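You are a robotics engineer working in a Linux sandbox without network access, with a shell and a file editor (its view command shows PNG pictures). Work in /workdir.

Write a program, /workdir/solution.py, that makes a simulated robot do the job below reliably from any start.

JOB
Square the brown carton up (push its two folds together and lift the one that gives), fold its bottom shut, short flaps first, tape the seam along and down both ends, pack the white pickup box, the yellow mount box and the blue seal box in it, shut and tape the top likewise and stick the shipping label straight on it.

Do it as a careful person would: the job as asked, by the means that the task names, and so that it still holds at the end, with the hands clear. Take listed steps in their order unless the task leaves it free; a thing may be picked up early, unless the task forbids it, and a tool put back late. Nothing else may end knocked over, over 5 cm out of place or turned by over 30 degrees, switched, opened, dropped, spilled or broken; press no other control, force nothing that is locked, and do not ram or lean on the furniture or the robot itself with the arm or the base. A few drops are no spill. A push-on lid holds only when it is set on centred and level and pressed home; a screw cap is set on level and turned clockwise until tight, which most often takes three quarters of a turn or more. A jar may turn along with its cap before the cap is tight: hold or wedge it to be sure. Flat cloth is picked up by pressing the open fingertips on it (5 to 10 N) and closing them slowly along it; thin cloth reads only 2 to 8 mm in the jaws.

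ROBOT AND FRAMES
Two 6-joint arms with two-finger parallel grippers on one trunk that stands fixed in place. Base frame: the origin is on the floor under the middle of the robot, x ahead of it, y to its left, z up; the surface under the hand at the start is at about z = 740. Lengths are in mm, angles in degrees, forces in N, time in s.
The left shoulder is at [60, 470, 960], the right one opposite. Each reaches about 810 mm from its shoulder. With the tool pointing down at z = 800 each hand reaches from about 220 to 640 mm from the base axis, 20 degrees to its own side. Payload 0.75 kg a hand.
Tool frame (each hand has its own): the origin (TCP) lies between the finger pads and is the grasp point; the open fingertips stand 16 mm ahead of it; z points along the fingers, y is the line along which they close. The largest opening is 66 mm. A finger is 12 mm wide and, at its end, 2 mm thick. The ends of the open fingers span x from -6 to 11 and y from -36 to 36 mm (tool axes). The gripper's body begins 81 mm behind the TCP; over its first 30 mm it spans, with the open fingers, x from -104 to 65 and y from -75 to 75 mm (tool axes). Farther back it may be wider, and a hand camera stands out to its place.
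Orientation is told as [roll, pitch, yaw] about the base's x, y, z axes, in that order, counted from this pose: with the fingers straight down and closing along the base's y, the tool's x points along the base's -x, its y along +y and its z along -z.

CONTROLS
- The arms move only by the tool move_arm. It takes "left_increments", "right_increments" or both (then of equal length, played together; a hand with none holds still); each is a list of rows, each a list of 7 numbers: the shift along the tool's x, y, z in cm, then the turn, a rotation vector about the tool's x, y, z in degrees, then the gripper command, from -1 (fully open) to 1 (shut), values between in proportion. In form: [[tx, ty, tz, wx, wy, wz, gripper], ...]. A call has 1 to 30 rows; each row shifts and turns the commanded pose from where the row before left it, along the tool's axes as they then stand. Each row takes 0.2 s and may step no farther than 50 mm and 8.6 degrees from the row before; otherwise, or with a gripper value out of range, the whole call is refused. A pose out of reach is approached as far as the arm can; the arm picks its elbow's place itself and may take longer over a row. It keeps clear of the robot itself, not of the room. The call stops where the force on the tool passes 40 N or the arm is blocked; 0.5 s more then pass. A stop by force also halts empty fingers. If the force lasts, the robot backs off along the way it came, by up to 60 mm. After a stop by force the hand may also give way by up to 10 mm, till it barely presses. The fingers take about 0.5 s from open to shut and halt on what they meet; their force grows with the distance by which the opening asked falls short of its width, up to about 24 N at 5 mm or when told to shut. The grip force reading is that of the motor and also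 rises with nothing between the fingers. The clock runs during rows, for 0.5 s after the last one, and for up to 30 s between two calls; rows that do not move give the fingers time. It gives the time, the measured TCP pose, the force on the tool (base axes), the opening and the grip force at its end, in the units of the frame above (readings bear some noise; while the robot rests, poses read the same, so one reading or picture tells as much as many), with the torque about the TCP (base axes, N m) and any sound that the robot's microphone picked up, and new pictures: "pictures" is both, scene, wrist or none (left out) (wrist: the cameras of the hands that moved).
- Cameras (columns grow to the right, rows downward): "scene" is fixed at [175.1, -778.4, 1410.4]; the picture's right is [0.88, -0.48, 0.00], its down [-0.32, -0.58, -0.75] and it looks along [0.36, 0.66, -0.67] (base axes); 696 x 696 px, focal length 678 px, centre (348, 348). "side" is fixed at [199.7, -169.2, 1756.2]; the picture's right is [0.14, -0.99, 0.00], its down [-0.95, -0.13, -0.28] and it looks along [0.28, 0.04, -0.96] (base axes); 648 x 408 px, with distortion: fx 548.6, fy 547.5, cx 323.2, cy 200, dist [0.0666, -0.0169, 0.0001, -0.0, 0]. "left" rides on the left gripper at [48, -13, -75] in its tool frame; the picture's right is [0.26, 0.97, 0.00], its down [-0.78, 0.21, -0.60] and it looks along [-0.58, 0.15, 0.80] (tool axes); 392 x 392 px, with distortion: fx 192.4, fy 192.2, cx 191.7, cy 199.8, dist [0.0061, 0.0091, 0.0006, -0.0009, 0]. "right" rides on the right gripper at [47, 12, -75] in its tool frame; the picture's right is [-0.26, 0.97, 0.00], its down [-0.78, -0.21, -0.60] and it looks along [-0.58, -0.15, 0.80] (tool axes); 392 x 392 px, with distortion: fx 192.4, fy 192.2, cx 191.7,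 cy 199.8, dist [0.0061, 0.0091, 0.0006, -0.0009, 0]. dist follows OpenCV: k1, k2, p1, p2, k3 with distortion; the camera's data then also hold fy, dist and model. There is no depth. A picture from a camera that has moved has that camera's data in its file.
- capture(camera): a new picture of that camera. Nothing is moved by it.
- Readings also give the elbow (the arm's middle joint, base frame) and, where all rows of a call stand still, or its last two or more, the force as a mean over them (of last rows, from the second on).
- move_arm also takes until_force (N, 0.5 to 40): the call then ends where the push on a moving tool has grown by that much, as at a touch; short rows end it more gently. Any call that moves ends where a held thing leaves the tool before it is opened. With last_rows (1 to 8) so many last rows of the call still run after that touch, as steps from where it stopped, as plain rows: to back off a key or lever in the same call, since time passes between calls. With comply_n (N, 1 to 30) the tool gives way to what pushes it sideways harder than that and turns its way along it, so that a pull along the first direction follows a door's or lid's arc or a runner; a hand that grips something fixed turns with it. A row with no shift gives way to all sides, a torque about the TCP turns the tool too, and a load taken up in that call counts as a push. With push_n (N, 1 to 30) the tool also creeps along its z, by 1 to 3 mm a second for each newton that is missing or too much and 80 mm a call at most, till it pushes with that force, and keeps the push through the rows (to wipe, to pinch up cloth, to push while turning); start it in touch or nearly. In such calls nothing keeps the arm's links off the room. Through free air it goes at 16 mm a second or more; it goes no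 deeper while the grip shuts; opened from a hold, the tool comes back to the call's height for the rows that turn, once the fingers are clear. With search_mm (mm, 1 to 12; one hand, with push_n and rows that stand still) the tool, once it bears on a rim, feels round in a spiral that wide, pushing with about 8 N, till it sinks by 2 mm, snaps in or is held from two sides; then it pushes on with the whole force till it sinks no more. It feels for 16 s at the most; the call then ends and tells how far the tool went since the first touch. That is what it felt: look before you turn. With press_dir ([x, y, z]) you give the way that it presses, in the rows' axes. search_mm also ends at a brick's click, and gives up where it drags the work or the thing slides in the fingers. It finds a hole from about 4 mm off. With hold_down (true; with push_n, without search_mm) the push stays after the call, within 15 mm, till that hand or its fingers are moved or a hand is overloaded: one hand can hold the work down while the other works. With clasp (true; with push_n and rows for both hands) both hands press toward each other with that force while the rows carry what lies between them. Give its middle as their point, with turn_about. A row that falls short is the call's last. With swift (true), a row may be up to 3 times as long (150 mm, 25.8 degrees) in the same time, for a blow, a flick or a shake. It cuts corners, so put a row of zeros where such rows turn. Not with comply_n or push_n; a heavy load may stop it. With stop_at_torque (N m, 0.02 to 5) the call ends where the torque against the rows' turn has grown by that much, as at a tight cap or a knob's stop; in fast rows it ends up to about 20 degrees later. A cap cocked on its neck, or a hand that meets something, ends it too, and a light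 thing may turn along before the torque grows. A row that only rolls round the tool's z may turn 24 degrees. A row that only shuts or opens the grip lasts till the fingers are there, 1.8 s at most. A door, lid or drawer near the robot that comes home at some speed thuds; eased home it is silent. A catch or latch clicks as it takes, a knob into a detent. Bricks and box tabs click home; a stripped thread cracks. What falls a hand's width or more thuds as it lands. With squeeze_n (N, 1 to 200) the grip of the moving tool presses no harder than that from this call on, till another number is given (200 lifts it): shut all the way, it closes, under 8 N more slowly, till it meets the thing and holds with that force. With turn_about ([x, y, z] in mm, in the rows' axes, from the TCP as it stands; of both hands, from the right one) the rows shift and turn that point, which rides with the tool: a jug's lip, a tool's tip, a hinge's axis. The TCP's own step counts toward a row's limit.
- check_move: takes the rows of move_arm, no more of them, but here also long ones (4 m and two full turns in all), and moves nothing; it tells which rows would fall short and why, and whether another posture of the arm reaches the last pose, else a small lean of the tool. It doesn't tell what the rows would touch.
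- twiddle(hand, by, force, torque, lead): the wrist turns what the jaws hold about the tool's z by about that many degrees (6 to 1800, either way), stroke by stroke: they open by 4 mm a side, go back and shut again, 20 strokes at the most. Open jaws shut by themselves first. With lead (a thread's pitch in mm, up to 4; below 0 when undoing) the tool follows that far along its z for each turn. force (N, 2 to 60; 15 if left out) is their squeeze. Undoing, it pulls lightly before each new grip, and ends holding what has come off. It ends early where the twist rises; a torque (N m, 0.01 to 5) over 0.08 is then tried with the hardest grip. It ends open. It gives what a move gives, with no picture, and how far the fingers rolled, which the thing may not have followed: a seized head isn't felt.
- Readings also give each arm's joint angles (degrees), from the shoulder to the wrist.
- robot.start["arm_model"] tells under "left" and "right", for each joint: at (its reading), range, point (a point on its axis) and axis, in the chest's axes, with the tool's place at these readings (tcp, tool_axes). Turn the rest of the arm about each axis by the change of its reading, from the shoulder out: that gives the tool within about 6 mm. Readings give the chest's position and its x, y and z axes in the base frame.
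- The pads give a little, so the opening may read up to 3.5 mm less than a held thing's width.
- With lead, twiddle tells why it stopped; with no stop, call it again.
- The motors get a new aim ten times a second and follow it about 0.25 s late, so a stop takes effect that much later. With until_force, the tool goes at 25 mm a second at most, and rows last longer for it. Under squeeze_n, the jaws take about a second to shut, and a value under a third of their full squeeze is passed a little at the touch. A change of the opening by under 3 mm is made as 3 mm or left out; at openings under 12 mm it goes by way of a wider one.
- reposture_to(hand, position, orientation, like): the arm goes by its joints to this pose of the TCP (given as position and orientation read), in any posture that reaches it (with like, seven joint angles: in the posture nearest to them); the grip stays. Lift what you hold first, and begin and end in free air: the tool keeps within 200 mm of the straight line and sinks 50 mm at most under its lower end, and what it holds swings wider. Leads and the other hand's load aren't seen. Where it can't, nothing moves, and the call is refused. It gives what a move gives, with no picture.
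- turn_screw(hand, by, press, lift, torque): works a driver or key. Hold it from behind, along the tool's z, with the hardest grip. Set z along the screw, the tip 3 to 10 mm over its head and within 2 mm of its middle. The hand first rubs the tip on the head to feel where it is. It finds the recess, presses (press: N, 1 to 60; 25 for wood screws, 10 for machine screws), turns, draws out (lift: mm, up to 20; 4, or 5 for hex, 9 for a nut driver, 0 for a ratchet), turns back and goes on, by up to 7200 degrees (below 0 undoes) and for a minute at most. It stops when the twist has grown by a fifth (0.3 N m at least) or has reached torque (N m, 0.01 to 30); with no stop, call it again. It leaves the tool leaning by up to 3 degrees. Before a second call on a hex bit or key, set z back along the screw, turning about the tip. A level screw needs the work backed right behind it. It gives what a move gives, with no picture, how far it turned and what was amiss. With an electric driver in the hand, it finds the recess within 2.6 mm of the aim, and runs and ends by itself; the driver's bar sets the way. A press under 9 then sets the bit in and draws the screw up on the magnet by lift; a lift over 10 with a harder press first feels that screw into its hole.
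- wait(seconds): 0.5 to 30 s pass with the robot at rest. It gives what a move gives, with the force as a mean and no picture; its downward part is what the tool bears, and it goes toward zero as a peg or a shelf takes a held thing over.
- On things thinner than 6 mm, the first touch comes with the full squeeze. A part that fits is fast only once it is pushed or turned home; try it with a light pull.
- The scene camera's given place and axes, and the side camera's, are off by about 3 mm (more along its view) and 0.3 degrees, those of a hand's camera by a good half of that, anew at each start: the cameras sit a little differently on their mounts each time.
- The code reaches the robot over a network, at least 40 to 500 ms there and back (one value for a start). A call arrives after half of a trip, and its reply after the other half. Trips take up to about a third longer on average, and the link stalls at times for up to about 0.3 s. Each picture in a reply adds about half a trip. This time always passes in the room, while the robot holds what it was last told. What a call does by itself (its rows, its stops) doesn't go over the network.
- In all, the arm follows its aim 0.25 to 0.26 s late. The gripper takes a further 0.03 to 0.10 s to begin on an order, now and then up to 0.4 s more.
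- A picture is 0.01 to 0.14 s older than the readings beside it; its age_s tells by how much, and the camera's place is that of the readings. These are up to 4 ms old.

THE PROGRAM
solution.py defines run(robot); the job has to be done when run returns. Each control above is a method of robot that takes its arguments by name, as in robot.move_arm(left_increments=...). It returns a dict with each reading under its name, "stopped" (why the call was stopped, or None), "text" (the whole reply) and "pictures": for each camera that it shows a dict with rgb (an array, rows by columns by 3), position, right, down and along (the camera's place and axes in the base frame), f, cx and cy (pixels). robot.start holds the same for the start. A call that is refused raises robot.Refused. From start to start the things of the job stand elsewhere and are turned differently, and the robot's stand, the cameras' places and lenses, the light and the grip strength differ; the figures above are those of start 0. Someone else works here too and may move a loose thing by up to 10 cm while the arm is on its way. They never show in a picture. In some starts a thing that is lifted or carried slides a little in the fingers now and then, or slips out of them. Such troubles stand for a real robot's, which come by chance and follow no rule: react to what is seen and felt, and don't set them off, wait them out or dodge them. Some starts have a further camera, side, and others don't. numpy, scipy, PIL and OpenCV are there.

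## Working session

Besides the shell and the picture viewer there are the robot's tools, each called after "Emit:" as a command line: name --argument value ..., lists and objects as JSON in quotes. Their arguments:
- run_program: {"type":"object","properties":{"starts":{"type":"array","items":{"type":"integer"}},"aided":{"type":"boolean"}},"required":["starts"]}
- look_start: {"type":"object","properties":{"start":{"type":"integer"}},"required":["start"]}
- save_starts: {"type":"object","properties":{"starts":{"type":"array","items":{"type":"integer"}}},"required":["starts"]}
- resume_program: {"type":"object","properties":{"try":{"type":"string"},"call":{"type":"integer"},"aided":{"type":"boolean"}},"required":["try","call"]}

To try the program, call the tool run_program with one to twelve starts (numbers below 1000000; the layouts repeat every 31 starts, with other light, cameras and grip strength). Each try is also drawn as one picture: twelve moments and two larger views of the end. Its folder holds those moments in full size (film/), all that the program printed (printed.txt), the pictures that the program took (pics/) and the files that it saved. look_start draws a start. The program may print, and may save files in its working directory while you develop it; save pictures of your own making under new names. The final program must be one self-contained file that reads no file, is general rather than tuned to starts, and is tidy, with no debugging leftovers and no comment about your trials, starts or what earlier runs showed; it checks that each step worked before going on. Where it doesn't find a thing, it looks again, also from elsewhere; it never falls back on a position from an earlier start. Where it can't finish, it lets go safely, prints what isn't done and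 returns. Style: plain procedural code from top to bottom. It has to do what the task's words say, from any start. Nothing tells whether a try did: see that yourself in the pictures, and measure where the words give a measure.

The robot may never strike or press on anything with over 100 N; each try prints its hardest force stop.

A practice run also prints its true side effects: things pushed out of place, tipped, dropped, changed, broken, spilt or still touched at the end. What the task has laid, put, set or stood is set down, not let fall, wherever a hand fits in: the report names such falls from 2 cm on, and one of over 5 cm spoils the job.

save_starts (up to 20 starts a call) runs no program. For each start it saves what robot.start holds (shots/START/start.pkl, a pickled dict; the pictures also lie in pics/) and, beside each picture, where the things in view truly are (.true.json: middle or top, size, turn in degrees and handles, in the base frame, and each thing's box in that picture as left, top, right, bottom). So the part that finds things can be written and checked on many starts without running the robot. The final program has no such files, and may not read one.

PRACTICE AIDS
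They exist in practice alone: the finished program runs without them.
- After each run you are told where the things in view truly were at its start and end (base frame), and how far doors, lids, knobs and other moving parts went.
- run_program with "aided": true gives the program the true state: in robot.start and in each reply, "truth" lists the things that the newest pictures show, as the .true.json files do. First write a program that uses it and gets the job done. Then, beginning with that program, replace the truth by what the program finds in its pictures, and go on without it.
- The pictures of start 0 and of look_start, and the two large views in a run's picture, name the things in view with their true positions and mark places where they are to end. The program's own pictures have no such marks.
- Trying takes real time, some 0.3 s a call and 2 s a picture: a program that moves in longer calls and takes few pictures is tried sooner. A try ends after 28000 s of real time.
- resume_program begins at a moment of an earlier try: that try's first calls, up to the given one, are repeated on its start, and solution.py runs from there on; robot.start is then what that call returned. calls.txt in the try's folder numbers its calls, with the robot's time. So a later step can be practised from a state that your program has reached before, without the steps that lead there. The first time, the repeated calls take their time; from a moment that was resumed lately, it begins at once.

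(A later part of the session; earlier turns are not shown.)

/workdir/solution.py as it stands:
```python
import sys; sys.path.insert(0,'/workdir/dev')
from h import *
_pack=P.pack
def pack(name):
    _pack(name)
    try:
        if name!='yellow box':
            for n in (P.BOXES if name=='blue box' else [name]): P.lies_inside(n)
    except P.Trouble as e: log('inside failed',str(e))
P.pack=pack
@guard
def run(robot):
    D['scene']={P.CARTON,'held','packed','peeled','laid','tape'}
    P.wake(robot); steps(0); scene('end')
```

Emit:
run_program --starts '[48,54,53,60,113,114,120,125,131,132,138,143]' --aided true

```text
start 48: the program ran to its end; ended at 1910 s after 1017 calls; force stops 0; side effects: none; picture: runs/094_start48/film.png
truly, at the start (base frame, mm): brown carton middle [421.0, -64.0, 742.0], turned -65.0 degrees; white pickup box middle [322.0, -371.0, 757.0], turned -96.0 degrees; brown carton inside top [381.0, -83.0, 818.0], turned -65.0 degrees; yellow mount box middle [380.0, 226.0, 760.0], turned -127.0 degrees; blue seal box middle [306.0, 120.0, 755.0], turned -23.0 degrees; shipping label middle [552.0, -402.0, 815.0], turned -125.0 degrees; brown carton left wall middle [406.0, -32.0, 748.0], turned to 2.0 degrees (shut 90.0, open 0.0); brown carton left bottom flap middle [329.0, -69.0, 748.0], turned to 0.0 degrees (shut 90.0, open 0.0); brown carton left top flap middle [483.0, 4.0, 748.0], turned to 0.0 degrees (shut 90.0, open 0.0); brown carton front bottom flap middle [341.0, -102.0, 742.0], turned to 0.0 degrees (shut 90.0, open 0.0); brown carton front top flap middle [501.0, -26.0, 742.0], turned to 0.0 degrees (shut 90.0, open 0.0); brown carton back bottom flap middle [405.0, -238.0, 751.0], turned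 to 0.0 degrees (shut 90.0, open 0.0); brown carton right bottom flap middle [423.0, -268.0, 744.0], turned to -0.0 degrees (shut 90.0, open 0.0); brown carton back wall middle [485.0, -200.0, 751.0], turned to 178.0 degrees (shut 90.0, open 0.0); brown carton right wall middle [500.0, -232.0, 744.0], turned to 2.0 degrees (shut 90.0, open 0.0); brown carton back top flap middle [565.0, -162.0, 751.0], turned to 0.0 degrees (shut 90.0, open 0.0)
truly, at the end (base frame, mm): brown carton middle [473.0, -46.0, 792.0], turned -91.0 degrees; white pickup box middle [364.0, -87.0, 764.0], turned -91.0 degrees; brown carton inside top [396.0, -45.0, 748.0], turned -91.0 degrees; yellow mount box middle [426.0, -99.0, 767.0], turned -92.0 degrees; blue seal box middle [398.0, 9.0, 762.0], turned -91.0 degrees; shipping label middle [366.0, -48.0, 845.0], turned -1.0 degrees
truly, parts that move: brown carton left wall turns from 90 (shut) to 0 (open) degrees: 2 at the start, 2 to 135 on the way, 87.4 at the end; brown carton left bottom flap turns from 90 (shut) to 0 (open) degrees: 0 at the start, 0 to 103 on the way, 89.7 at the end; brown carton left top flap turns from 90 (shut) to 0 (open) degrees: 0 at the start, 0 to 100.8 on the way, 90 at the end; brown carton front bottom flap turns from 90 (shut) to 0 (open) degrees: 0 at the start, -3.7 to 90.3 on the way, 90 at the end; brown carton front top flap turns from 90 (shut) to 0 (open) degrees: 0 at the start, -38.7 to 90.3 on the way, 90.2 at the end; brown carton back bottom flap turns from 90 (shut) to 0 (open) degrees: 0 at the start, -0.5 to 90.3 on the way, 90 at the end; brown carton right bottom flap turns from 90 (shut) to 0 (open) degrees: -0 at the start, -0.1 to 105.3 on the way, 89.7 at the end; brown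 carton back wall turns from 90 (shut) to 0 (open) degrees: 178 at the start, 45 to 178 on the way, 92.6 at the end

start 54: the program ran to its end; ended at 1752 s after 986 calls; force stops 0; side effects: none; picture: runs/094_start54/film.png
truly, at the start (base frame, mm): white pickup box middle [386.0, -423.0, 757.0], turned -34.0 degrees; brown carton inside top [431.0, 12.0, 818.0], turned -112.0 degrees; yellow mount box middle [351.0, 438.0, 760.0], turned 174.0 degrees; blue seal box middle [350.0, 303.0, 755.0], turned -168.0 degrees; shipping label middle [605.0, -333.0, 815.0], turned -111.0 degrees; brown carton left bottom flap middle [406.0, 60.0, 748.0], turned to 0.0 degrees (shut 90.0, open 0.0); red tape gun middle [514.0, 346.0, 769.0], turned -99.0 degrees; brown carton front bottom flap middle [390.0, 29.0, 742.0], turned to 0.0 degrees (shut 90.0, open 0.0); brown carton back bottom flap middle [334.0, -110.0, 751.0], turned to 0.0 degrees (shut 90.0, open 0.0); brown carton left wall middle [485.0, 28.0, 748.0], turned to 2.0 degrees (shut 90.0, open 0.0); brown carton right bottom flap middle [324.0, -144.0, 744.0], turned to -0.0 degrees (shut 90.0, open 0.0); brown carton back wall middle [416.0, -143.0, 751.0], turned to 178.0 degrees (shut 90.0, open 0.0); brown carton right wall middle [403.0, -176.0, 744.0], turned to 2.0 degrees (shut 90.0, open 0.0); brown carton left top flap middle [564.0, -3.0, 748.0], turned to 0.0 degrees (shut 90.0, open 0.0); brown carton front top flap middle [555.0, -37.0, 742.0], turned to 0.0 degrees (shut 90.0, open 0.0); brown carton back top flap middle [499.0, -176.0, 751.0], turned to 0.0 degrees (shut 90.0, open 0.0)
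truly, at the end (base frame, mm): brown carton middle [468.0, 8.0, 792.0], turned -92.0 degrees; white pickup box middle [355.0, -32.0, 764.0], turned 88.0 degrees; brown carton inside top [391.0, 10.0, 748.0], turned -92.0 degrees; yellow mount box middle [425.0, -45.0, 767.0], turned -89.0 degrees; blue seal box middle [393.0, 63.0, 762.0], turned -1.0 degrees; shipping label middle [357.0, 7.0, 846.0], turned -2.0 degrees
truly, parts that move: brown carton left bottom flap turns from 90 (shut) to 0 (open) degrees: 0 at the start, -0.2 to 102 on the way, 89.7 at the end; brown carton front bottom flap turns from 90 (shut) to 0 (open) degrees: 0 at the start, -3.8 to 90.3 on the way, 90 at the end; brown carton back bottom flap turns from 90 (shut) to 0 (open) degrees: 0 at the start, 0 to 90.3 on the way, 90 at the end; brown carton left wall turns from 90 (shut) to 0 (open) degrees: 2 at the start, 2 to 135 on the way, 87.7 at the end; brown carton right bottom flap turns from 90 (shut) to 0 (open) degrees: -0 at the start, -0 to 102.3 on the way, 89.8 at the end; brown carton back wall turns from 90 (shut) to 0 (open) degrees: 178 at the start, 45 to 178 on the way, 92.3 at the end; brown carton right wall turns from 90 (shut) to 0 (open) degrees: 2 at the start, 2 to 135 on the way, 87.7 at the end; brown carton left top flap turns from 90 (shut) to 0 (open) degrees: 0 at the start, -0.9 to 99.8 on the way, 89.7 at the end

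start 53: the program ran to its end; ended at 1909 s after 1002 calls; force stops 0; side effects: none; picture: runs/094_start53/film.png
truly, at the start (base frame, mm): brown carton middle [379.0, -60.0, 742.0], turned -81.0 degrees; white pickup box middle [508.0, -560.0, 757.0], turned 161.0 degrees; brown carton inside top [335.0, -67.0, 818.0], turned -81.0 degrees; yellow mount box middle [357.0, 274.0, 760.0], turned -64.0 degrees; blue seal box middle [370.0, 150.0, 755.0], turned 146.0 degrees; shipping label middle [485.0, -411.0, 815.0], turned -94.0 degrees; brown carton back bottom flap middle [313.0, -222.0, 751.0], turned to 0.0 degrees (shut 90.0, open 0.0); brown carton back wall middle [401.0, -208.0, 751.0], turned to 178.0 degrees (shut 90.0, open 0.0); brown carton left wall middle [374.0, -25.0, 748.0], turned to 2.0 degrees (shut 90.0, open 0.0); brown carton left bottom flap middle [290.0, -38.0, 748.0], turned to 0.0 degrees (shut 90.0, open 0.0); brown carton back top flap middle [489.0, -195.0, 751.0], turned to 0.0 degrees (shut 90.0, open 0.0); brown carton left top flap middle [458.0, -13.0, 748.0], turned to 0.0 degrees (shut 90.0, open 0.0); brown carton front bottom flap middle [291.0, -73.0, 742.0], turned to 0.0 degrees (shut 90.0, open 0.0); brown carton front top flap middle [467.0, -47.0, 742.0], turned to 0.0 degrees (shut 90.0, open 0.0); red tape gun middle [518.0, 256.0, 769.0], turned -86.0 degrees; label feeder middle [511.0, -413.0, 777.0], turned -94.0 degrees
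truly, at the end (base frame, mm): brown carton middle [463.0, -46.0, 792.0], turned -91.0 degrees; white pickup box middle [354.0, -87.0, 764.0], turned -92.0 degrees; brown carton inside top [386.0, -44.0, 748.0], turned -91.0 degrees; yellow mount box middle [417.0, -100.0, 767.0], turned 88.0 degrees; blue seal box middle [388.0, 9.0, 762.0], turned -1.0 degrees; shipping label middle [355.0, -46.0, 845.0], turned -2.0 degrees; label feeder middle [511.0, -413.0, 777.0], turned -94.0 degrees
truly, parts that move: brown carton back bottom flap turns from 90 (shut) to 0 (open) degrees: 0 at the start, 0 to 90.3 on the way, 90 at the end; brown carton back wall turns from 90 (shut) to 0 (open) degrees: 178 at the start, 45 to 178 on the way, 92.6 at the end; brown carton left wall turns from 90 (shut) to 0 (open) degrees: 2 at the start, 2 to 135 on the way, 87.4 at the end; brown carton left bottom flap turns from 90 (shut) to 0 (open) degrees: 0 at the start, 0 to 101.3 on the way, 89.7 at the end; brown carton back top flap turns from 90 (shut) to 0 (open) degrees: 0 at the start, -29.8 to 90.3 on the way, 90.3 at the end; brown carton left top flap turns from 90 (shut) to 0 (open) degrees: 0 at the start, -0.1 to 100 on the way, 90 at the end; brown carton front bottom flap turns from 90 (shut) to 0 (open) degrees: 0 at the start, -3.6 to 90.3 on the way, 90 at the end; brown carton front top flap turns from 90 (shut) to 0 (open) degrees: 0 at the start, -38.7 to 90.3 on the way, 90.2 at the end

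start 60: the program ran to its end; ended at 2268 s after 1001 calls; force stops 0; side effects: none; picture: runs/094_start60/film.png
truly, at the start (base frame, mm): white pickup box middle [389.0, -457.0, 757.0], turned -48.0 degrees; brown carton inside top [380.0, -105.0, 818.0], turned -95.0 degrees; yellow mount box middle [403.0, 304.0, 760.0], turned -122.0 degrees; blue seal box middle [335.0, 63.0, 755.0], turned -11.0 degrees; shipping label middle [492.0, -496.0, 815.0], turned -90.0 degrees; brown carton left bottom flap middle [343.0, -67.0, 748.0], turned to 0.0 degrees (shut 90.0, open 0.0); brown carton back wall middle [411.0, -258.0, 751.0], turned to 178.0 degrees (shut 90.0, open 0.0); brown carton right wall middle [407.0, -294.0, 744.0], turned to 2.0 degrees (shut 90.0, open 0.0); brown carton front bottom flap middle [336.0, -101.0, 742.0], turned to 0.0 degrees (shut 90.0, open 0.0); brown carton back bottom flap middle [322.0, -250.0, 751.0], turned to 0.0 degrees (shut 90.0, open 0.0); brown carton right bottom flap middle [323.0, -286.0, 744.0], turned to -0.0 degrees (shut 90.0, open 0.0); brown carton right top flap middle [492.0, -301.0, 744.0], turned to -0.0 degrees (shut 90.0, open 0.0); brown carton back top flap middle [499.0, -266.0, 751.0], turned to 0.0 degrees (shut 90.0, open 0.0); brown carton left wall middle [427.0, -74.0, 748.0], turned to 2.0 degrees (shut 90.0, open 0.0); label feeder middle [518.0, -496.0, 777.0], turned -90.0 degrees; brown carton left top flap middle [512.0, -82.0, 748.0], turned to 0.0 degrees (shut 90.0, open 0.0)
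truly, at the end (base frame, mm): brown carton middle [467.0, 7.0, 792.0], turned -93.0 degrees; white pickup box middle [356.0, -34.0, 764.0], turned -92.0 degrees; brown carton inside top [390.0, 11.0, 748.0], turned -93.0 degrees; yellow mount box middle [421.0, -40.0, 767.0], turned -91.0 degrees; blue seal box middle [392.0, 67.0, 762.0], turned -93.0 degrees; shipping label middle [360.0, 5.0, 845.0], turned -2.0 degrees; label feeder middle [518.0, -496.0, 777.0], turned -90.0 degrees
truly, parts that move: brown carton left bottom flap turns from 90 (shut) to 0 (open) degrees: 0 at the start, -0.4 to 101.9 on the way, 89.7 at the end; brown carton back wall turns from 90 (shut) to 0 (open) degrees: 178 at the start, 45 to 178 on the way, 92.6 at the end; brown carton right wall turns from 90 (shut) to 0 (open) degrees: 2 at the start, 2 to 135 on the way, 87.4 at the end; brown carton front bottom flap turns from 90 (shut) to 0 (open) degrees: 0 at the start, -4.3 to 90.3 on the way, 90 at the end; brown carton back bottom flap turns from 90 (shut) to 0 (open) degrees: 0 at the start, 0 to 90.3 on the way, 90 at the end; brown carton right bottom flap turns from 90 (shut) to 0 (open) degrees: -0 at the start, -1.4 to 103.5 on the way, 89.7 at the end; brown carton right top flap turns from 90 (shut) to 0 (open) degrees: -0 at the start, -0.8 to 100.7 on the way, 90 at the end; brown carton back top flap turns from 90 (shut) to 0 (open) degrees: 0 at the start, -32.9 to 90.3 on the way, 90.3 at the end

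start 113: the program ran to its end; ended at 2105 s after 996 calls; force stops 1, the hardest at 40 N; side effects: none; picture: runs/094_start113/film.png
truly, at the start (base frame, mm): white pickup box middle [343.0, -509.0, 757.0], turned 0.0 degrees; brown carton inside top [283.0, -57.0, 818.0], turned -74.0 degrees; yellow mount box middle [245.0, 324.0, 760.0], turned 91.0 degrees; blue seal box middle [241.0, 217.0, 755.0], turned 30.0 degrees; shipping label middle [366.0, -390.0, 815.0], turned -77.0 degrees; label feeder middle [391.0, -384.0, 777.0], turned -77.0 degrees; brown carton right wall middle [376.0, -223.0, 744.0], turned to 2.0 degrees (shut 90.0, open 0.0); brown carton back wall middle [367.0, -189.0, 751.0], turned to 178.0 degrees (shut 90.0, open 0.0); brown carton back top flap middle [452.0, -165.0, 751.0], turned to 0.0 degrees (shut 90.0, open 0.0); brown carton left wall middle [316.0, -11.0, 748.0], turned to 2.0 degrees (shut 90.0, open 0.0); brown carton left bottom flap middle [234.0, -35.0, 748.0], turned to 0.0 degrees (shut 90.0, open 0.0); brown carton back bottom flap middle [281.0, -213.0, 751.0], turned to 0.0 degrees (shut 90.0, open 0.0); brown carton left top flap middle [397.0, 12.0, 748.0], turned to 0.0 degrees (shut 90.0, open 0.0); brown carton front bottom flap middle [240.0, -69.0, 742.0], turned to 0.0 degrees (shut 90.0, open 0.0); brown carton front top flap middle [411.0, -20.0, 742.0], turned to 0.0 degrees (shut 90.0, open 0.0); red tape gun middle [456.0, 269.0, 769.0], turned -78.0 degrees
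truly, at the end (base frame, mm): brown carton middle [465.0, -45.0, 792.0], turned -91.0 degrees; white pickup box middle [356.0, -86.0, 764.0], turned 90.0 degrees; brown carton inside top [388.0, -44.0, 748.0], turned -91.0 degrees; yellow mount box middle [423.0, -103.0, 767.0], turned -91.0 degrees; blue seal box middle [391.0, 11.0, 762.0], turned 90.0 degrees; shipping label middle [359.0, -41.0, 845.0], turned -1.0 degrees; label feeder middle [390.0, -385.0, 777.0], turned -77.0 degrees
truly, parts that move: brown carton right wall turns from 90 (shut) to 0 (open) degrees: 2 at the start, 2 to 135 on the way, 88.2 at the end; brown carton back wall turns from 90 (shut) to 0 (open) degrees: 178 at the start, 45 to 178 on the way, 91.8 at the end; brown carton back top flap turns from 90 (shut) to 0 (open) degrees: 0 at the start, -32.6 to 90.3 on the way, 90.3 at the end; brown carton left wall turns from 90 (shut) to 0 (open) degrees: 2 at the start, 2 to 135 on the way, 88.2 at the end; brown carton left bottom flap turns from 90 (shut) to 0 (open) degrees: 0 at the start, 0 to 105.8 on the way, 89.7 at the end; brown carton back bottom flap turns from 90 (shut) to 0 (open) degrees: 0 at the start, 0 to 90.3 on the way, 90 at the end; brown carton left top flap turns from 90 (shut) to 0 (open) degrees: 0 at the start, -0.4 to 100.7 on the way, 89.9 at the end; brown carton front bottom flap turns from 90 (shut) to 0 (open) degrees: 0 at the start, -3.7 to 90.3 on the way, 90 at the end

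start 114: the program ran to its end; ended at 2009 s after 1082 calls; force stops 0; side effects: none; picture: runs/094_start114/film.png
truly, at the start (base frame, mm): brown carton middle [449.0, -217.0, 742.0], turned -179.0 degrees; white pickup box middle [295.0, -518.0, 757.0], turned -58.0 degrees; brown carton inside top [448.0, -173.0, 818.0], turned -179.0 degrees; yellow mount box middle [284.0, 25.0, 760.0], turned 2.0 degrees; blue seal box middle [277.0, 211.0, 755.0], turned 98.0 degrees; shipping label middle [390.0, -450.0, 815.0], turned -90.0 degrees; brown carton back bottom flap middle [297.0, -132.0, 751.0], turned to 0.0 degrees (shut 90.0, open 0.0); label feeder middle [416.0, -450.0, 777.0], turned -90.0 degrees; brown carton back top flap middle [301.0, -310.0, 751.0], turned to 0.0 degrees (shut 90.0, open 0.0); brown carton back wall middle [299.0, -221.0, 751.0], turned to 178.0 degrees (shut 90.0, open 0.0); brown carton front bottom flap middle [447.0, -129.0, 742.0], turned to 0.0 degrees (shut 90.0, open 0.0); brown carton front top flap middle [451.0, -306.0, 742.0], turned to 0.0 degrees (shut 90.0, open 0.0); brown carton left bottom flap middle [482.0, -132.0, 748.0], turned to 0.0 degrees (shut 90.0, open 0.0); brown carton left top flap middle [486.0, -302.0, 748.0], turned to 0.0 degrees (shut 90.0, open 0.0); red tape gun middle [424.0, 231.0, 769.0], turned -80.0 degrees; brown carton left wall middle [484.0, -217.0, 748.0], turned to 2.0 degrees (shut 90.0, open 0.0)
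truly, at the end (base frame, mm): brown carton middle [456.0, -109.0, 792.0], turned -91.0 degrees; white pickup box middle [346.0, -151.0, 764.0], turned -91.0 degrees; brown carton inside top [379.0, -107.0, 748.0], turned -91.0 degrees; yellow mount box middle [415.0, -159.0, 767.0], turned 90.0 degrees; blue seal box middle [383.0, -48.0, 762.0], turned -91.0 degrees; shipping label middle [347.0, -108.0, 845.0], turned -1.0 degrees; label feeder middle [416.0, -450.0, 777.0], turned -90.0 degrees; brown carton right top flap middle [377.0, -183.0, 839.0], turned to 90.0 degrees (shut 90.0, open 0.0); brown carton right wall middle [377.0, -221.0, 792.0], turned to 88.3 degrees (shut 90.0, open 0.0)
truly, parts that move: brown carton back bottom flap turns from 90 (shut) to 0 (open) degrees: 0 at the start, 0 to 90.3 on the way, 90 at the end; brown carton back top flap turns from 90 (shut) to 0 (open) degrees: 0 at the start, -33.7 to 90.3 on the way, 90.3 at the end; brown carton back wall turns from 90 (shut) to 0 (open) degrees: 178 at the start, 45 to 178 on the way, 91.7 at the end; brown carton front bottom flap turns from 90 (shut) to 0 (open) degrees: 0 at the start, -3.9 to 90.3 on the way, 90 at the end; brown carton front top flap turns from 90 (shut) to 0 (open) degrees: 0 at the start, -41.8 to 90.3 on the way, 90.2 at the end; brown carton left bottom flap turns from 90 (shut) to 0 (open) degrees: 0 at the start, -0.6 to 106.2 on the way, 89.7 at the end; brown carton left top flap turns from 90 (shut) to 0 (open) degrees: 0 at the start, -0.8 to 101.3 on the way, 90 at the end; brown carton left wall turns from 90 (shut) to 0 (open) degrees: 2 at the start, 2 to 135 on the way, 88.3 at the end

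start 120: the program ran to its end; ended at 2224 s after 1132 calls; force stops 2, the hardest at 40 N; side effects: none; picture: runs/094_start120/film.png
truly, at the start (base frame, mm): brown carton middle [389.0, -92.0, 742.0], turned -98.0 degrees; white pickup box middle [347.0, -466.0, 757.0], turned 74.0 degrees; brown carton inside top [344.0, -86.0, 818.0], turned -98.0 degrees; yellow mount box middle [317.0, 345.0, 760.0], turned -43.0 degrees; blue seal box middle [335.0, 95.0, 755.0], turned -144.0 degrees; shipping label middle [555.0, -363.0, 815.0], turned -101.0 degrees; brown carton back top flap middle [455.0, -254.0, 751.0], turned to 0.0 degrees (shut 90.0, open 0.0); brown carton back wall middle [367.0, -241.0, 751.0], turned to 178.0 degrees (shut 90.0, open 0.0); brown carton left bottom flap middle [310.0, -45.0, 748.0], turned to 0.0 degrees (shut 90.0, open 0.0); label feeder middle [581.0, -368.0, 777.0], turned -101.0 degrees; brown carton left wall middle [394.0, -58.0, 748.0], turned to 2.0 degrees (shut 90.0, open 0.0); brown carton back bottom flap middle [279.0, -228.0, 751.0], turned to 0.0 degrees (shut 90.0, open 0.0); brown carton front bottom flap middle [301.0, -80.0, 742.0], turned to 0.0 degrees (shut 90.0, open 0.0); brown carton left top flap middle [478.0, -70.0, 748.0], turned to 0.0 degrees (shut 90.0, open 0.0); brown carton front top flap middle [477.0, -105.0, 742.0], turned to 0.0 degrees (shut 90.0, open 0.0); red tape gun middle [504.0, 320.0, 769.0], turned -65.0 degrees
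truly, at the end (base frame, mm): brown carton middle [468.0, 4.0, 792.0], turned -92.0 degrees; white pickup box middle [360.0, -35.0, 764.0], turned 88.0 degrees; yellow mount box middle [426.0, -46.0, 767.0], turned 88.0 degrees; blue seal box middle [396.0, 65.0, 762.0], turned -1.0 degrees; shipping label middle [362.0, 6.0, 845.0], turned -1.0 degrees
truly, parts that move: brown carton back top flap turns from 90 (shut) to 0 (open) degrees: 0 at the start, -32.3 to 90.3 on the way, 90.3 at the end; brown carton back wall turns from 90 (shut) to 0 (open) degrees: 178 at the start, 45 to 178 on the way, 90.5 at the end; brown carton left bottom flap turns from 90 (shut) to 0 (open) degrees: 0 at the start, -0.1 to 103 on the way, 89.7 at the end; brown carton left wall turns from 90 (shut) to 0 (open) degrees: 2 at the start, 2 to 135 on the way, 89.5 at the end; brown carton back bottom flap turns from 90 (shut) to 0 (open) degrees: 0 at the start, 0 to 90.3 on the way, 90 at the end; brown carton front bottom flap turns from 90 (shut) to 0 (open) degrees: 0 at the start, -3.8 to 90.4 on the way, 90 at the end; brown carton left top flap turns from 90 (shut) to 0 (open) degrees: 0 at the start, 0 to 99.8 on the way, 90 at the end; brown carton front top flap turns from 90 (shut) to 0 (open) degrees: 0 at the start, -39.3 to 90.3 on the way, 90.2 at the end

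start 125: the program ran to its end; ended at 2102 s after 1013 calls; force stops 0; side effects: none; picture: runs/094_start125/film.png
truly, at the start (base frame, mm): brown carton middle [434.0, -104.0, 742.0], turned -70.0 degrees; white pickup box middle [380.0, -488.0, 757.0], turned -118.0 degrees; brown carton inside top [392.0, -119.0, 818.0], turned -70.0 degrees; yellow mount box middle [325.0, 210.0, 760.0], turned 48.0 degrees; blue seal box middle [310.0, 308.0, 755.0], turned -84.0 degrees; shipping label middle [520.0, -428.0, 815.0], turned -123.0 degrees; brown carton right bottom flap middle [416.0, -306.0, 744.0], turned to -0.0 degrees (shut 90.0, open 0.0); brown carton back bottom flap middle [401.0, -275.0, 751.0], turned to 0.0 degrees (shut 90.0, open 0.0); label feeder middle [541.0, -442.0, 777.0], turned -123.0 degrees; brown carton back wall middle [484.0, -245.0, 751.0], turned to 178.0 degrees (shut 90.0, open 0.0); brown carton left bottom flap middle [342.0, -99.0, 748.0], turned to 0.0 degrees (shut 90.0, open 0.0); brown carton left wall middle [422.0, -71.0, 748.0], turned to 2.0 degrees (shut 90.0, open 0.0); brown carton front bottom flap middle [350.0, -134.0, 742.0], turned to 0.0 degrees (shut 90.0, open 0.0); brown carton right top flap middle [576.0, -249.0, 744.0], turned to -0.0 degrees (shut 90.0, open 0.0); brown carton back top flap middle [568.0, -215.0, 751.0], turned to 0.0 degrees (shut 90.0, open 0.0); brown carton left top flap middle [502.0, -42.0, 748.0], turned to 0.0 degrees (shut 90.0, open 0.0)
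truly, at the end (base frame, mm): brown carton middle [470.0, -56.0, 792.0], turned -93.0 degrees; white pickup box middle [362.0, -87.0, 764.0], turned 87.0 degrees; brown carton inside top [394.0, -52.0, 748.0], turned -93.0 degrees; yellow mount box middle [431.0, -104.0, 767.0], turned -91.0 degrees; blue seal box middle [400.0, 4.0, 762.0], turned 177.0 degrees; shipping label middle [356.0, -55.0, 845.0], turned -6.0 degrees; label feeder middle [541.0, -442.0, 777.0], turned -124.0 degrees
truly, parts that move: brown carton right bottom flap turns from 90 (shut) to 0 (open) degrees: -0 at the start, -0.1 to 102.8 on the way, 89.7 at the end; brown carton back bottom flap turns from 90 (shut) to 0 (open) degrees: 0 at the start, 0 to 90.3 on the way, 90 at the end; brown carton back wall turns from 90 (shut) to 0 (open) degrees: 178 at the start, 45 to 178 on the way, 92.6 at the end; brown carton left bottom flap turns from 90 (shut) to 0 (open) degrees: 0 at the start, 0 to 103.8 on the way, 89.7 at the end; brown carton left wall turns from 90 (shut) to 0 (open) degrees: 2 at the start, 2 to 135 on the way, 87.4 at the end; brown carton front bottom flap turns from 90 (shut) to 0 (open) degrees: 0 at the start, -4.3 to 90.4 on the way, 90 at the end; brown carton right top flap turns from 90 (shut) to 0 (open) degrees: -0 at the start, -0 to 99.8 on the way, 89.9 at the end; brown carton back top flap turns from 90 (shut) to 0 (open) degrees: 0 at the start, -31 to 90.3 on the way, 90.2 at the end

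start 131: the program ran to its end; ended at 1773 s after 984 calls; force stops 0; side effects: none; picture: runs/094_start131/film.png
truly, at the start (base frame, mm): white pickup box middle [398.0, -383.0, 757.0], turned 113.0 degrees; brown carton inside top [415.0, 75.0, 818.0], turned -90.0 degrees; yellow mount box middle [371.0, 434.0, 760.0], turned 31.0 degrees; blue seal box middle [345.0, 225.0, 755.0], turned -74.0 degrees; shipping label middle [490.0, -300.0, 815.0], turned -90.0 degrees; brown carton back bottom flap middle [371.0, -75.0, 751.0], turned to 0.0 degrees (shut 90.0, open 0.0); brown carton right bottom flap middle [375.0, -110.0, 744.0], turned to -0.0 degrees (shut 90.0, open 0.0); brown carton back wall middle [460.0, -75.0, 751.0], turned to 178.0 degrees (shut 90.0, open 0.0); brown carton right wall middle [460.0, -110.0, 744.0], turned to 2.0 degrees (shut 90.0, open 0.0); brown carton front bottom flap middle [371.0, 75.0, 742.0], turned to 0.0 degrees (shut 90.0, open 0.0); brown carton left bottom flap middle [375.0, 110.0, 748.0], turned to 0.0 degrees (shut 90.0, open 0.0); brown carton back top flap middle [549.0, -75.0, 751.0], turned to 0.0 degrees (shut 90.0, open 0.0); brown carton right top flap middle [545.0, -110.0, 744.0], turned to -0.0 degrees (shut 90.0, open 0.0); brown carton left wall middle [460.0, 110.0, 748.0], turned to 2.0 degrees (shut 90.0, open 0.0); label feeder middle [516.0, -300.0, 777.0], turned -90.0 degrees; brown carton left top flap middle [545.0, 110.0, 748.0], turned to 0.0 degrees (shut 90.0, open 0.0)
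truly, at the end (base frame, mm): brown carton middle [462.0, 7.0, 792.0], turned -92.0 degrees; white pickup box middle [351.0, -34.0, 764.0], turned -92.0 degrees; brown carton inside top [385.0, 10.0, 748.0], turned -92.0 degrees; yellow mount box middle [418.0, -42.0, 767.0], turned -88.0 degrees; blue seal box middle [390.0, 65.0, 762.0], turned 177.0 degrees; shipping label middle [354.0, 4.0, 845.0], turned -3.0 degrees; red tape gun middle [527.0, 383.0, 769.0], turned -80.0 degrees
truly, parts that move: brown carton back bottom flap turns from 90 (shut) to 0 (open) degrees: 0 at the start, 0 to 90.3 on the way, 90 at the end; brown carton right bottom flap turns from 90 (shut) to 0 (open) degrees: -0 at the start, -1 to 104.6 on the way, 89.8 at the end; brown carton back wall turns from 90 (shut) to 0 (open) degrees: 178 at the start, 45 to 178 on the way, 92.6 at the end; brown carton right wall turns from 90 (shut) to 0 (open) degrees: 2 at the start, 2 to 135 on the way, 87.4 at the end; brown carton front bottom flap turns from 90 (shut) to 0 (open) degrees: 0 at the start, -3.8 to 90.3 on the way, 90 at the end; brown carton left bottom flap turns from 90 (shut) to 0 (open) degrees: 0 at the start, -0.8 to 102.2 on the way, 89.7 at the end; brown carton back top flap turns from 90 (shut) to 0 (open) degrees: 0 at the start, -33.4 to 90.3 on the way, 90.3 at the end; brown carton right top flap turns from 90 (shut) to 0 (open) degrees: -0 at the start, -0.5 to 99.6 on the way, 90 at the end

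start 132: the program ran to its end; ended at 1994 s after 1044 calls; force stops 0; side effects: none; picture: runs/094_start132/film.png
truly, at the start (base frame, mm): brown carton middle [443.0, 37.0, 742.0], turned -80.0 degrees; white pickup box middle [434.0, -318.0, 757.0], turned -114.0 degrees; brown carton inside top [399.0, 29.0, 818.0], turned -80.0 degrees; yellow mount box middle [485.0, 354.0, 760.0], turned -49.0 degrees; blue seal box middle [413.0, 200.0, 755.0], turned -87.0 degrees; shipping label middle [607.0, -313.0, 815.0], turned -113.0 degrees; brown carton back bottom flap middle [381.0, -126.0, 751.0], turned to 0.0 degrees (shut 90.0, open 0.0); brown carton back wall middle [468.0, -111.0, 751.0], turned to 178.0 degrees (shut 90.0, open 0.0); brown carton front bottom flap middle [356.0, 22.0, 742.0], turned to 0.0 degrees (shut 90.0, open 0.0); brown carton left bottom flap middle [354.0, 57.0, 748.0], turned to 0.0 degrees (shut 90.0, open 0.0); brown carton back top flap middle [556.0, -96.0, 751.0], turned to 0.0 degrees (shut 90.0, open 0.0); brown carton left wall middle [437.0, 72.0, 748.0], turned to 2.0 degrees (shut 90.0, open 0.0); brown carton front top flap middle [531.0, 52.0, 742.0], turned to 0.0 degrees (shut 90.0, open 0.0); brown carton left top flap middle [521.0, 86.0, 748.0], turned to 0.0 degrees (shut 90.0, open 0.0); label feeder middle [631.0, -323.0, 777.0], turned -113.0 degrees
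truly, at the end (base frame, mm): brown carton middle [495.0, 22.0, 792.0], turned -93.0 degrees; white pickup box middle [385.0, -13.0, 764.0], turned 87.0 degrees; brown carton inside top [418.0, 25.0, 748.0], turned -93.0 degrees; yellow mount box middle [451.0, -26.0, 767.0], turned 91.0 degrees; blue seal box middle [422.0, 81.0, 762.0], turned 178.0 degrees; shipping label middle [389.0, 27.0, 845.0], turned -3.0 degrees
truly, parts that move: brown carton back bottom flap turns from 90 (shut) to 0 (open) degrees: 0 at the start, 0 to 90.3 on the way, 90 at the end; brown carton back wall turns from 90 (shut) to 0 (open) degrees: 178 at the start, 45 to 178 on the way, 91 at the end; brown carton front bottom flap turns from 90 (shut) to 0 (open) degrees: 0 at the start, -2.7 to 90.4 on the way, 90 at the end; brown carton left bottom flap turns from 90 (shut) to 0 (open) degrees: 0 at the start, 0 to 101.6 on the way, 89.7 at the end; brown carton back top flap turns from 90 (shut) to 0 (open) degrees: 0 at the start, -34.5 to 90.3 on the way, 90.3 at the end; brown carton left wall turns from 90 (shut) to 0 (open) degrees: 2 at the start, 2 to 135 on the way, 89 at the end; brown carton front top flap turns from 90 (shut) to 0 (open) degrees: 0 at the start, -38.4 to 90.3 on the way, 90.2 at the end; brown carton left top flap turns from 90 (shut) to 0 (open) degrees: 0 at the start, -0.4 to 100.3 on the way, 90 at the end

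start 138: the program ran to its end; ended at 2086 s after 991 calls; force stops 0; side effects: none; picture: runs/094_start138/film.png
truly, at the start (base frame, mm): brown carton middle [404.0, -140.0, 742.0], turned -81.0 degrees; white pickup box middle [309.0, -471.0, 757.0], turned 161.0 degrees; brown carton inside top [360.0, -147.0, 818.0], turned -81.0 degrees; yellow mount box middle [356.0, 219.0, 760.0], turned 136.0 degrees; blue seal box middle [317.0, 65.0, 755.0], turned 16.0 degrees; shipping label middle [482.0, -496.0, 815.0], turned -120.0 degrees; brown carton back bottom flap middle [339.0, -302.0, 751.0], turned to 0.0 degrees (shut 90.0, open 0.0); brown carton back wall middle [427.0, -288.0, 751.0], turned to 178.0 degrees (shut 90.0, open 0.0); brown carton back top flap middle [515.0, -274.0, 751.0], turned to 0.0 degrees (shut 90.0, open 0.0); label feeder middle [505.0, -509.0, 777.0], turned -120.0 degrees; brown carton front bottom flap middle [316.0, -154.0, 742.0], turned to 0.0 degrees (shut 90.0, open 0.0); brown carton left bottom flap middle [314.0, -118.0, 748.0], turned to 0.0 degrees (shut 90.0, open 0.0); brown carton left wall middle [398.0, -105.0, 748.0], turned to 2.0 degrees (shut 90.0, open 0.0); brown carton left top flap middle [482.0, -92.0, 748.0], turned to 0.0 degrees (shut 90.0, open 0.0); brown carton front top flap middle [492.0, -126.0, 742.0], turned to 0.0 degrees (shut 90.0, open 0.0); red tape gun middle [503.0, 197.0, 769.0], turned -82.0 degrees
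truly, at the end (base frame, mm): brown carton middle [461.0, -112.0, 792.0], turned -93.0 degrees; white pickup box middle [348.0, -151.0, 764.0], turned -93.0 degrees; brown carton inside top [385.0, -108.0, 748.0], turned -93.0 degrees; yellow mount box middle [418.0, -163.0, 767.0], turned -93.0 degrees; blue seal box middle [390.0, -53.0, 762.0], turned -2.0 degrees; shipping label middle [350.0, -112.0, 845.0], turned -3.0 degrees; brown carton right top flap middle [379.0, -185.0, 839.0], turned to 90.0 degrees (shut 90.0, open 0.0); label feeder middle [505.0, -509.0, 777.0], turned -120.0 degrees; brown carton right wall middle [379.0, -223.0, 792.0], turned to 87.4 degrees (shut 90.0, open 0.0)
truly, parts that move: brown carton back bottom flap turns from 90 (shut) to 0 (open) degrees: 0 at the start, 0 to 90.3 on the way, 90 at the end; brown carton back wall turns from 90 (shut) to 0 (open) degrees: 178 at the start, 45 to 178 on the way, 92.6 at the end; brown carton back top flap turns from 90 (shut) to 0 (open) degrees: 0 at the start, -35.4 to 90.3 on the way, 90.3 at the end; brown carton front bottom flap turns from 90 (shut) to 0 (open) degrees: 0 at the start, -3.6 to 90.3 on the way, 90 at the end; brown carton left bottom flap turns from 90 (shut) to 0 (open) degrees: 0 at the start, -0.6 to 104.8 on the way, 89.7 at the end; brown carton left wall turns from 90 (shut) to 0 (open) degrees: 2 at the start, 2 to 135 on the way, 87.4 at the end; brown carton left top flap turns from 90 (shut) to 0 (open) degrees: 0 at the start, -1 to 100.2 on the way, 90 at the end; brown carton front top flap turns from 90 (shut) to 0 (open) degrees: 0 at the start, -39.6 to 90.3 on the way, 90.2 at the end

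start 143: the program ran to its end; ended at 2049 s after 987 calls; force stops 0; side effects: none; picture: runs/094_start143/film.png
truly, at the start (base frame, mm): brown carton middle [469.0, -138.0, 742.0], turned -92.0 degrees; white pickup box middle [404.0, -515.0, 757.0], turned -95.0 degrees; brown carton inside top [425.0, -137.0, 818.0], turned -92.0 degrees; yellow mount box middle [388.0, 218.0, 760.0], turned 142.0 degrees; blue seal box middle [374.0, 72.0, 755.0], turned -106.0 degrees; shipping label middle [555.0, -466.0, 815.0], turned -88.0 degrees; brown carton back bottom flap middle [375.0, -285.0, 751.0], turned to 0.0 degrees (shut 90.0, open 0.0); brown carton back wall middle [464.0, -288.0, 751.0], turned to 178.0 degrees (shut 90.0, open 0.0); brown carton left bottom flap middle [386.0, -100.0, 748.0], turned to 0.0 degrees (shut 90.0, open 0.0); brown carton back top flap middle [553.0, -291.0, 751.0], turned to 0.0 degrees (shut 90.0, open 0.0); label feeder middle [581.0, -465.0, 777.0], turned -88.0 degrees; brown carton left wall middle [471.0, -103.0, 748.0], turned to 2.0 degrees (shut 90.0, open 0.0); brown carton front bottom flap middle [381.0, -135.0, 742.0], turned to 0.0 degrees (shut 90.0, open 0.0); red tape gun middle [561.0, 227.0, 769.0], turned -80.0 degrees; brown carton left top flap middle [556.0, -106.0, 748.0], turned to 0.0 degrees (shut 90.0, open 0.0); brown carton front top flap middle [558.0, -142.0, 742.0], turned to 0.0 degrees (shut 90.0, open 0.0)
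truly, at the end (base frame, mm): brown carton middle [468.0, 8.0, 792.0], turned -94.0 degrees; white pickup box middle [355.0, -29.0, 764.0], turned 87.0 degrees; brown carton inside top [391.0, 13.0, 748.0], turned -94.0 degrees; yellow mount box middle [421.0, -41.0, 767.0], turned -95.0 degrees; blue seal box middle [397.0, 69.0, 762.0], turned 176.0 degrees; shipping label middle [358.0, 8.0, 845.0], turned -4.0 degrees
truly, parts that move: brown carton back bottom flap turns from 90 (shut) to 0 (open) degrees: 0 at the start, 0 to 90.3 on the way, 90 at the end; brown carton back wall turns from 90 (shut) to 0 (open) degrees: 178 at the start, 45 to 178 on the way, 92.6 at the end; brown carton left bottom flap turns from 90 (shut) to 0 (open) degrees: 0 at the start, -0.5 to 102.3 on the way, 89.7 at the end; brown carton back top flap turns from 90 (shut) to 0 (open) degrees: 0 at the start, -34.3 to 90.3 on the way, 90.3 at the end; brown carton left wall turns from 90 (shut) to 0 (open) degrees: 2 at the start, 2 to 135 on the way, 87.4 at the end; brown carton front bottom flap turns from 90 (shut) to 0 (open) degrees: 0 at the start, -3.9 to 90.3 on the way, 90 at the end; brown carton left top flap turns from 90 (shut) to 0 (open) degrees: 0 at the start, -1.2 to 99.8 on the way, 90 at the end; brown carton front top flap turns from 90 (shut) to 0 (open) degrees: 0 at the start, -39.7 to 90.3 on the way, 90.2 at the end
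```

```bash
cd /workdir; cp bak/final_092.py solution.py; cp -r dev/p bak/p_094; for d in runs/094_start*; do echo "== $(basename $d) $(grep ' inside ' $d/log.txt | cut -d' ' -f4,6 | tr '\n' ' ')"; grep -E "SAY|STOP|ERROR|search|move_away [a-z ]*$|slide_free|hold_shut|heard|way [-0-9]" $d/log.txt | grep -v "label way\|>> move_away" | cut -c1-190; done
```

```text
== 094_start113 white 2300 white 4225 yellow 6600 blue 2075 
390 843 heard snap
424 917 way 0.81 4
794 1714 heard snap
827 1788 STOP stopped in row 7 (right hand): the held thing left the tool; the commanded pose is now the measured 
868 1866 STOP stopped in row 2 (right hand): the force on the tool passed its limit at 40 N (the readings are from
868 1866 SAY Could not stick the label on: stopped in row 2 (right hand): the force on the tool passed its limit at 40 N (the readings are from after the stop); the commanded pose is now the
958 2032 STOP stopped in row 7 (right hand): the held thing left the tool; the commanded pose is now the measured 
== 094_start114 white 850 white 3775 yellow 5450 blue 0 
131 235 STOP stopped in row 7 (left hand): the held thing left the tool; the commanded pose is now the measured o
131 235 SAY Taking it up again: the yellow box slipped out of the left hand. [('pick', 1280), ('move', 387), ('check_grips', 297)]
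516 927 heard snap
912 1707 heard snap
944 1774 STOP stopped in row 7 (right hand): the held thing left the tool; the commanded pose is now the measured 
1044 1942 STOP stopped in row 6 (left hand): the held thing left the tool; the commanded pose is now the measured o
== 094_start120 white 3525 white 5100 yellow 5425 blue 2000 
408 784 STOP stopped in row 6 (left hand): the held thing left the tool; the commanded pose is now the measured o
408 784 SAY Taking it up again: the tape gun slipped out of the left hand. [('pick', 1280), ('move', 387), ('check_grips', 297)]
464 884 SAY Could not shut and tape its bottom: the roller does not get over the near edge. [('shut_and_tape', 2028), ('run_tape', 1959)]
468 888 heard snap
469 889 STOP stopped in row 2 (left hand): the force on the tool passed its limit at 40 N (the readings are from 
470 890 STOP stopped in row 3 (left hand): the force on the tool passed its limit at 40 N (the readings are from 
590 1139 heard snap
623 1210 way 0.97 4
983 1955 heard snap
1015 2024 STOP stopped in row 7 (left hand): the held thing left the tool; the commanded pose is now the measured o
== 094_start125 white 1525 white 4550 yellow 5575 blue 1350 
435 894 heard snap
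836 1754 heard snap
870 1828 STOP stopped in row 6 (left hand): the held thing left the tool; the commanded pose is now the measured o
972 2027 STOP stopped in row 8 (left hand): the held thing left the tool; the commanded pose is now the measured o
== 094_start131 white 1300 white 3800 yellow 6150 blue 0 
418 762 heard snap
836 1538 heard snap
868 1602 STOP stopped in row 7 (right hand): the held thing left the tool; the commanded pose is now the measured 
== 094_start132 white 3075 white 5325 yellow 5475 blue 1400 
407 783 heard snap
521 989 heard snap
916 1767 heard snap
949 1839 STOP stopped in row 8 (right hand): the held thing left the tool; the commanded pose is now the measured 
== 094_start138 white 3475 white 5000 yellow 5125 blue 1925 
425 890 heard snap
820 1742 heard snap
== 094_start143 white 1525 white 1775 yellow 5925 blue 0 
351 715 STOP stopped in row 1 (right hand): the held thing left the tool; the commanded pose is now the measured 
449 926 heard snap
844 1781 heard snap
== 094_start48 white 2525 white 4750 yellow 5225 blue 1100 
452 826 heard snap
483 891 way 0.96 4
846 1600 heard snap
877 1662 STOP stopped in row 2 (left hand): the held thing left the tool; the commanded pose is now the measured o
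978 1844 STOP stopped in row 8 (right hand): the held thing left the tool; the commanded pose is now the measured 
== 094_start53 white 2100 white 5375 yellow 7250 blue 300 
427 815 heard snap
830 1601 heard snap
862 1670 STOP stopped in row 6 (left hand): the held thing left the tool; the commanded pose is now the measured o
964 1842 STOP stopped in row 7 (right hand): the held thing left the tool; the commanded pose is now the measured 
== 094_start54 white 1950 white 2300 yellow 9025 blue 1525 
415 749 heard snap
774 1411 STOP stopped in row 7 (left hand): the held thing left the tool; the commanded pose is now the measured o
774 1411 SAY Taking it up again: the tape gun slipped out of the left hand. [('pick', 1280), ('move', 387), ('check_grips', 297)]
835 1509 heard snap
868 1574 STOP stopped in row 7 (left hand): the held thing left the tool; the commanded pose is now the measured o
== 094_start60 white 2625 white 3425 yellow 7575 blue 600 
468 1049 heard snap
502 1131 way 0.96 4
873 2005 heard snap
905 2084 STOP stopped in row 6 (right hand): the held thing left the tool; the commanded pose is now the measured 
```

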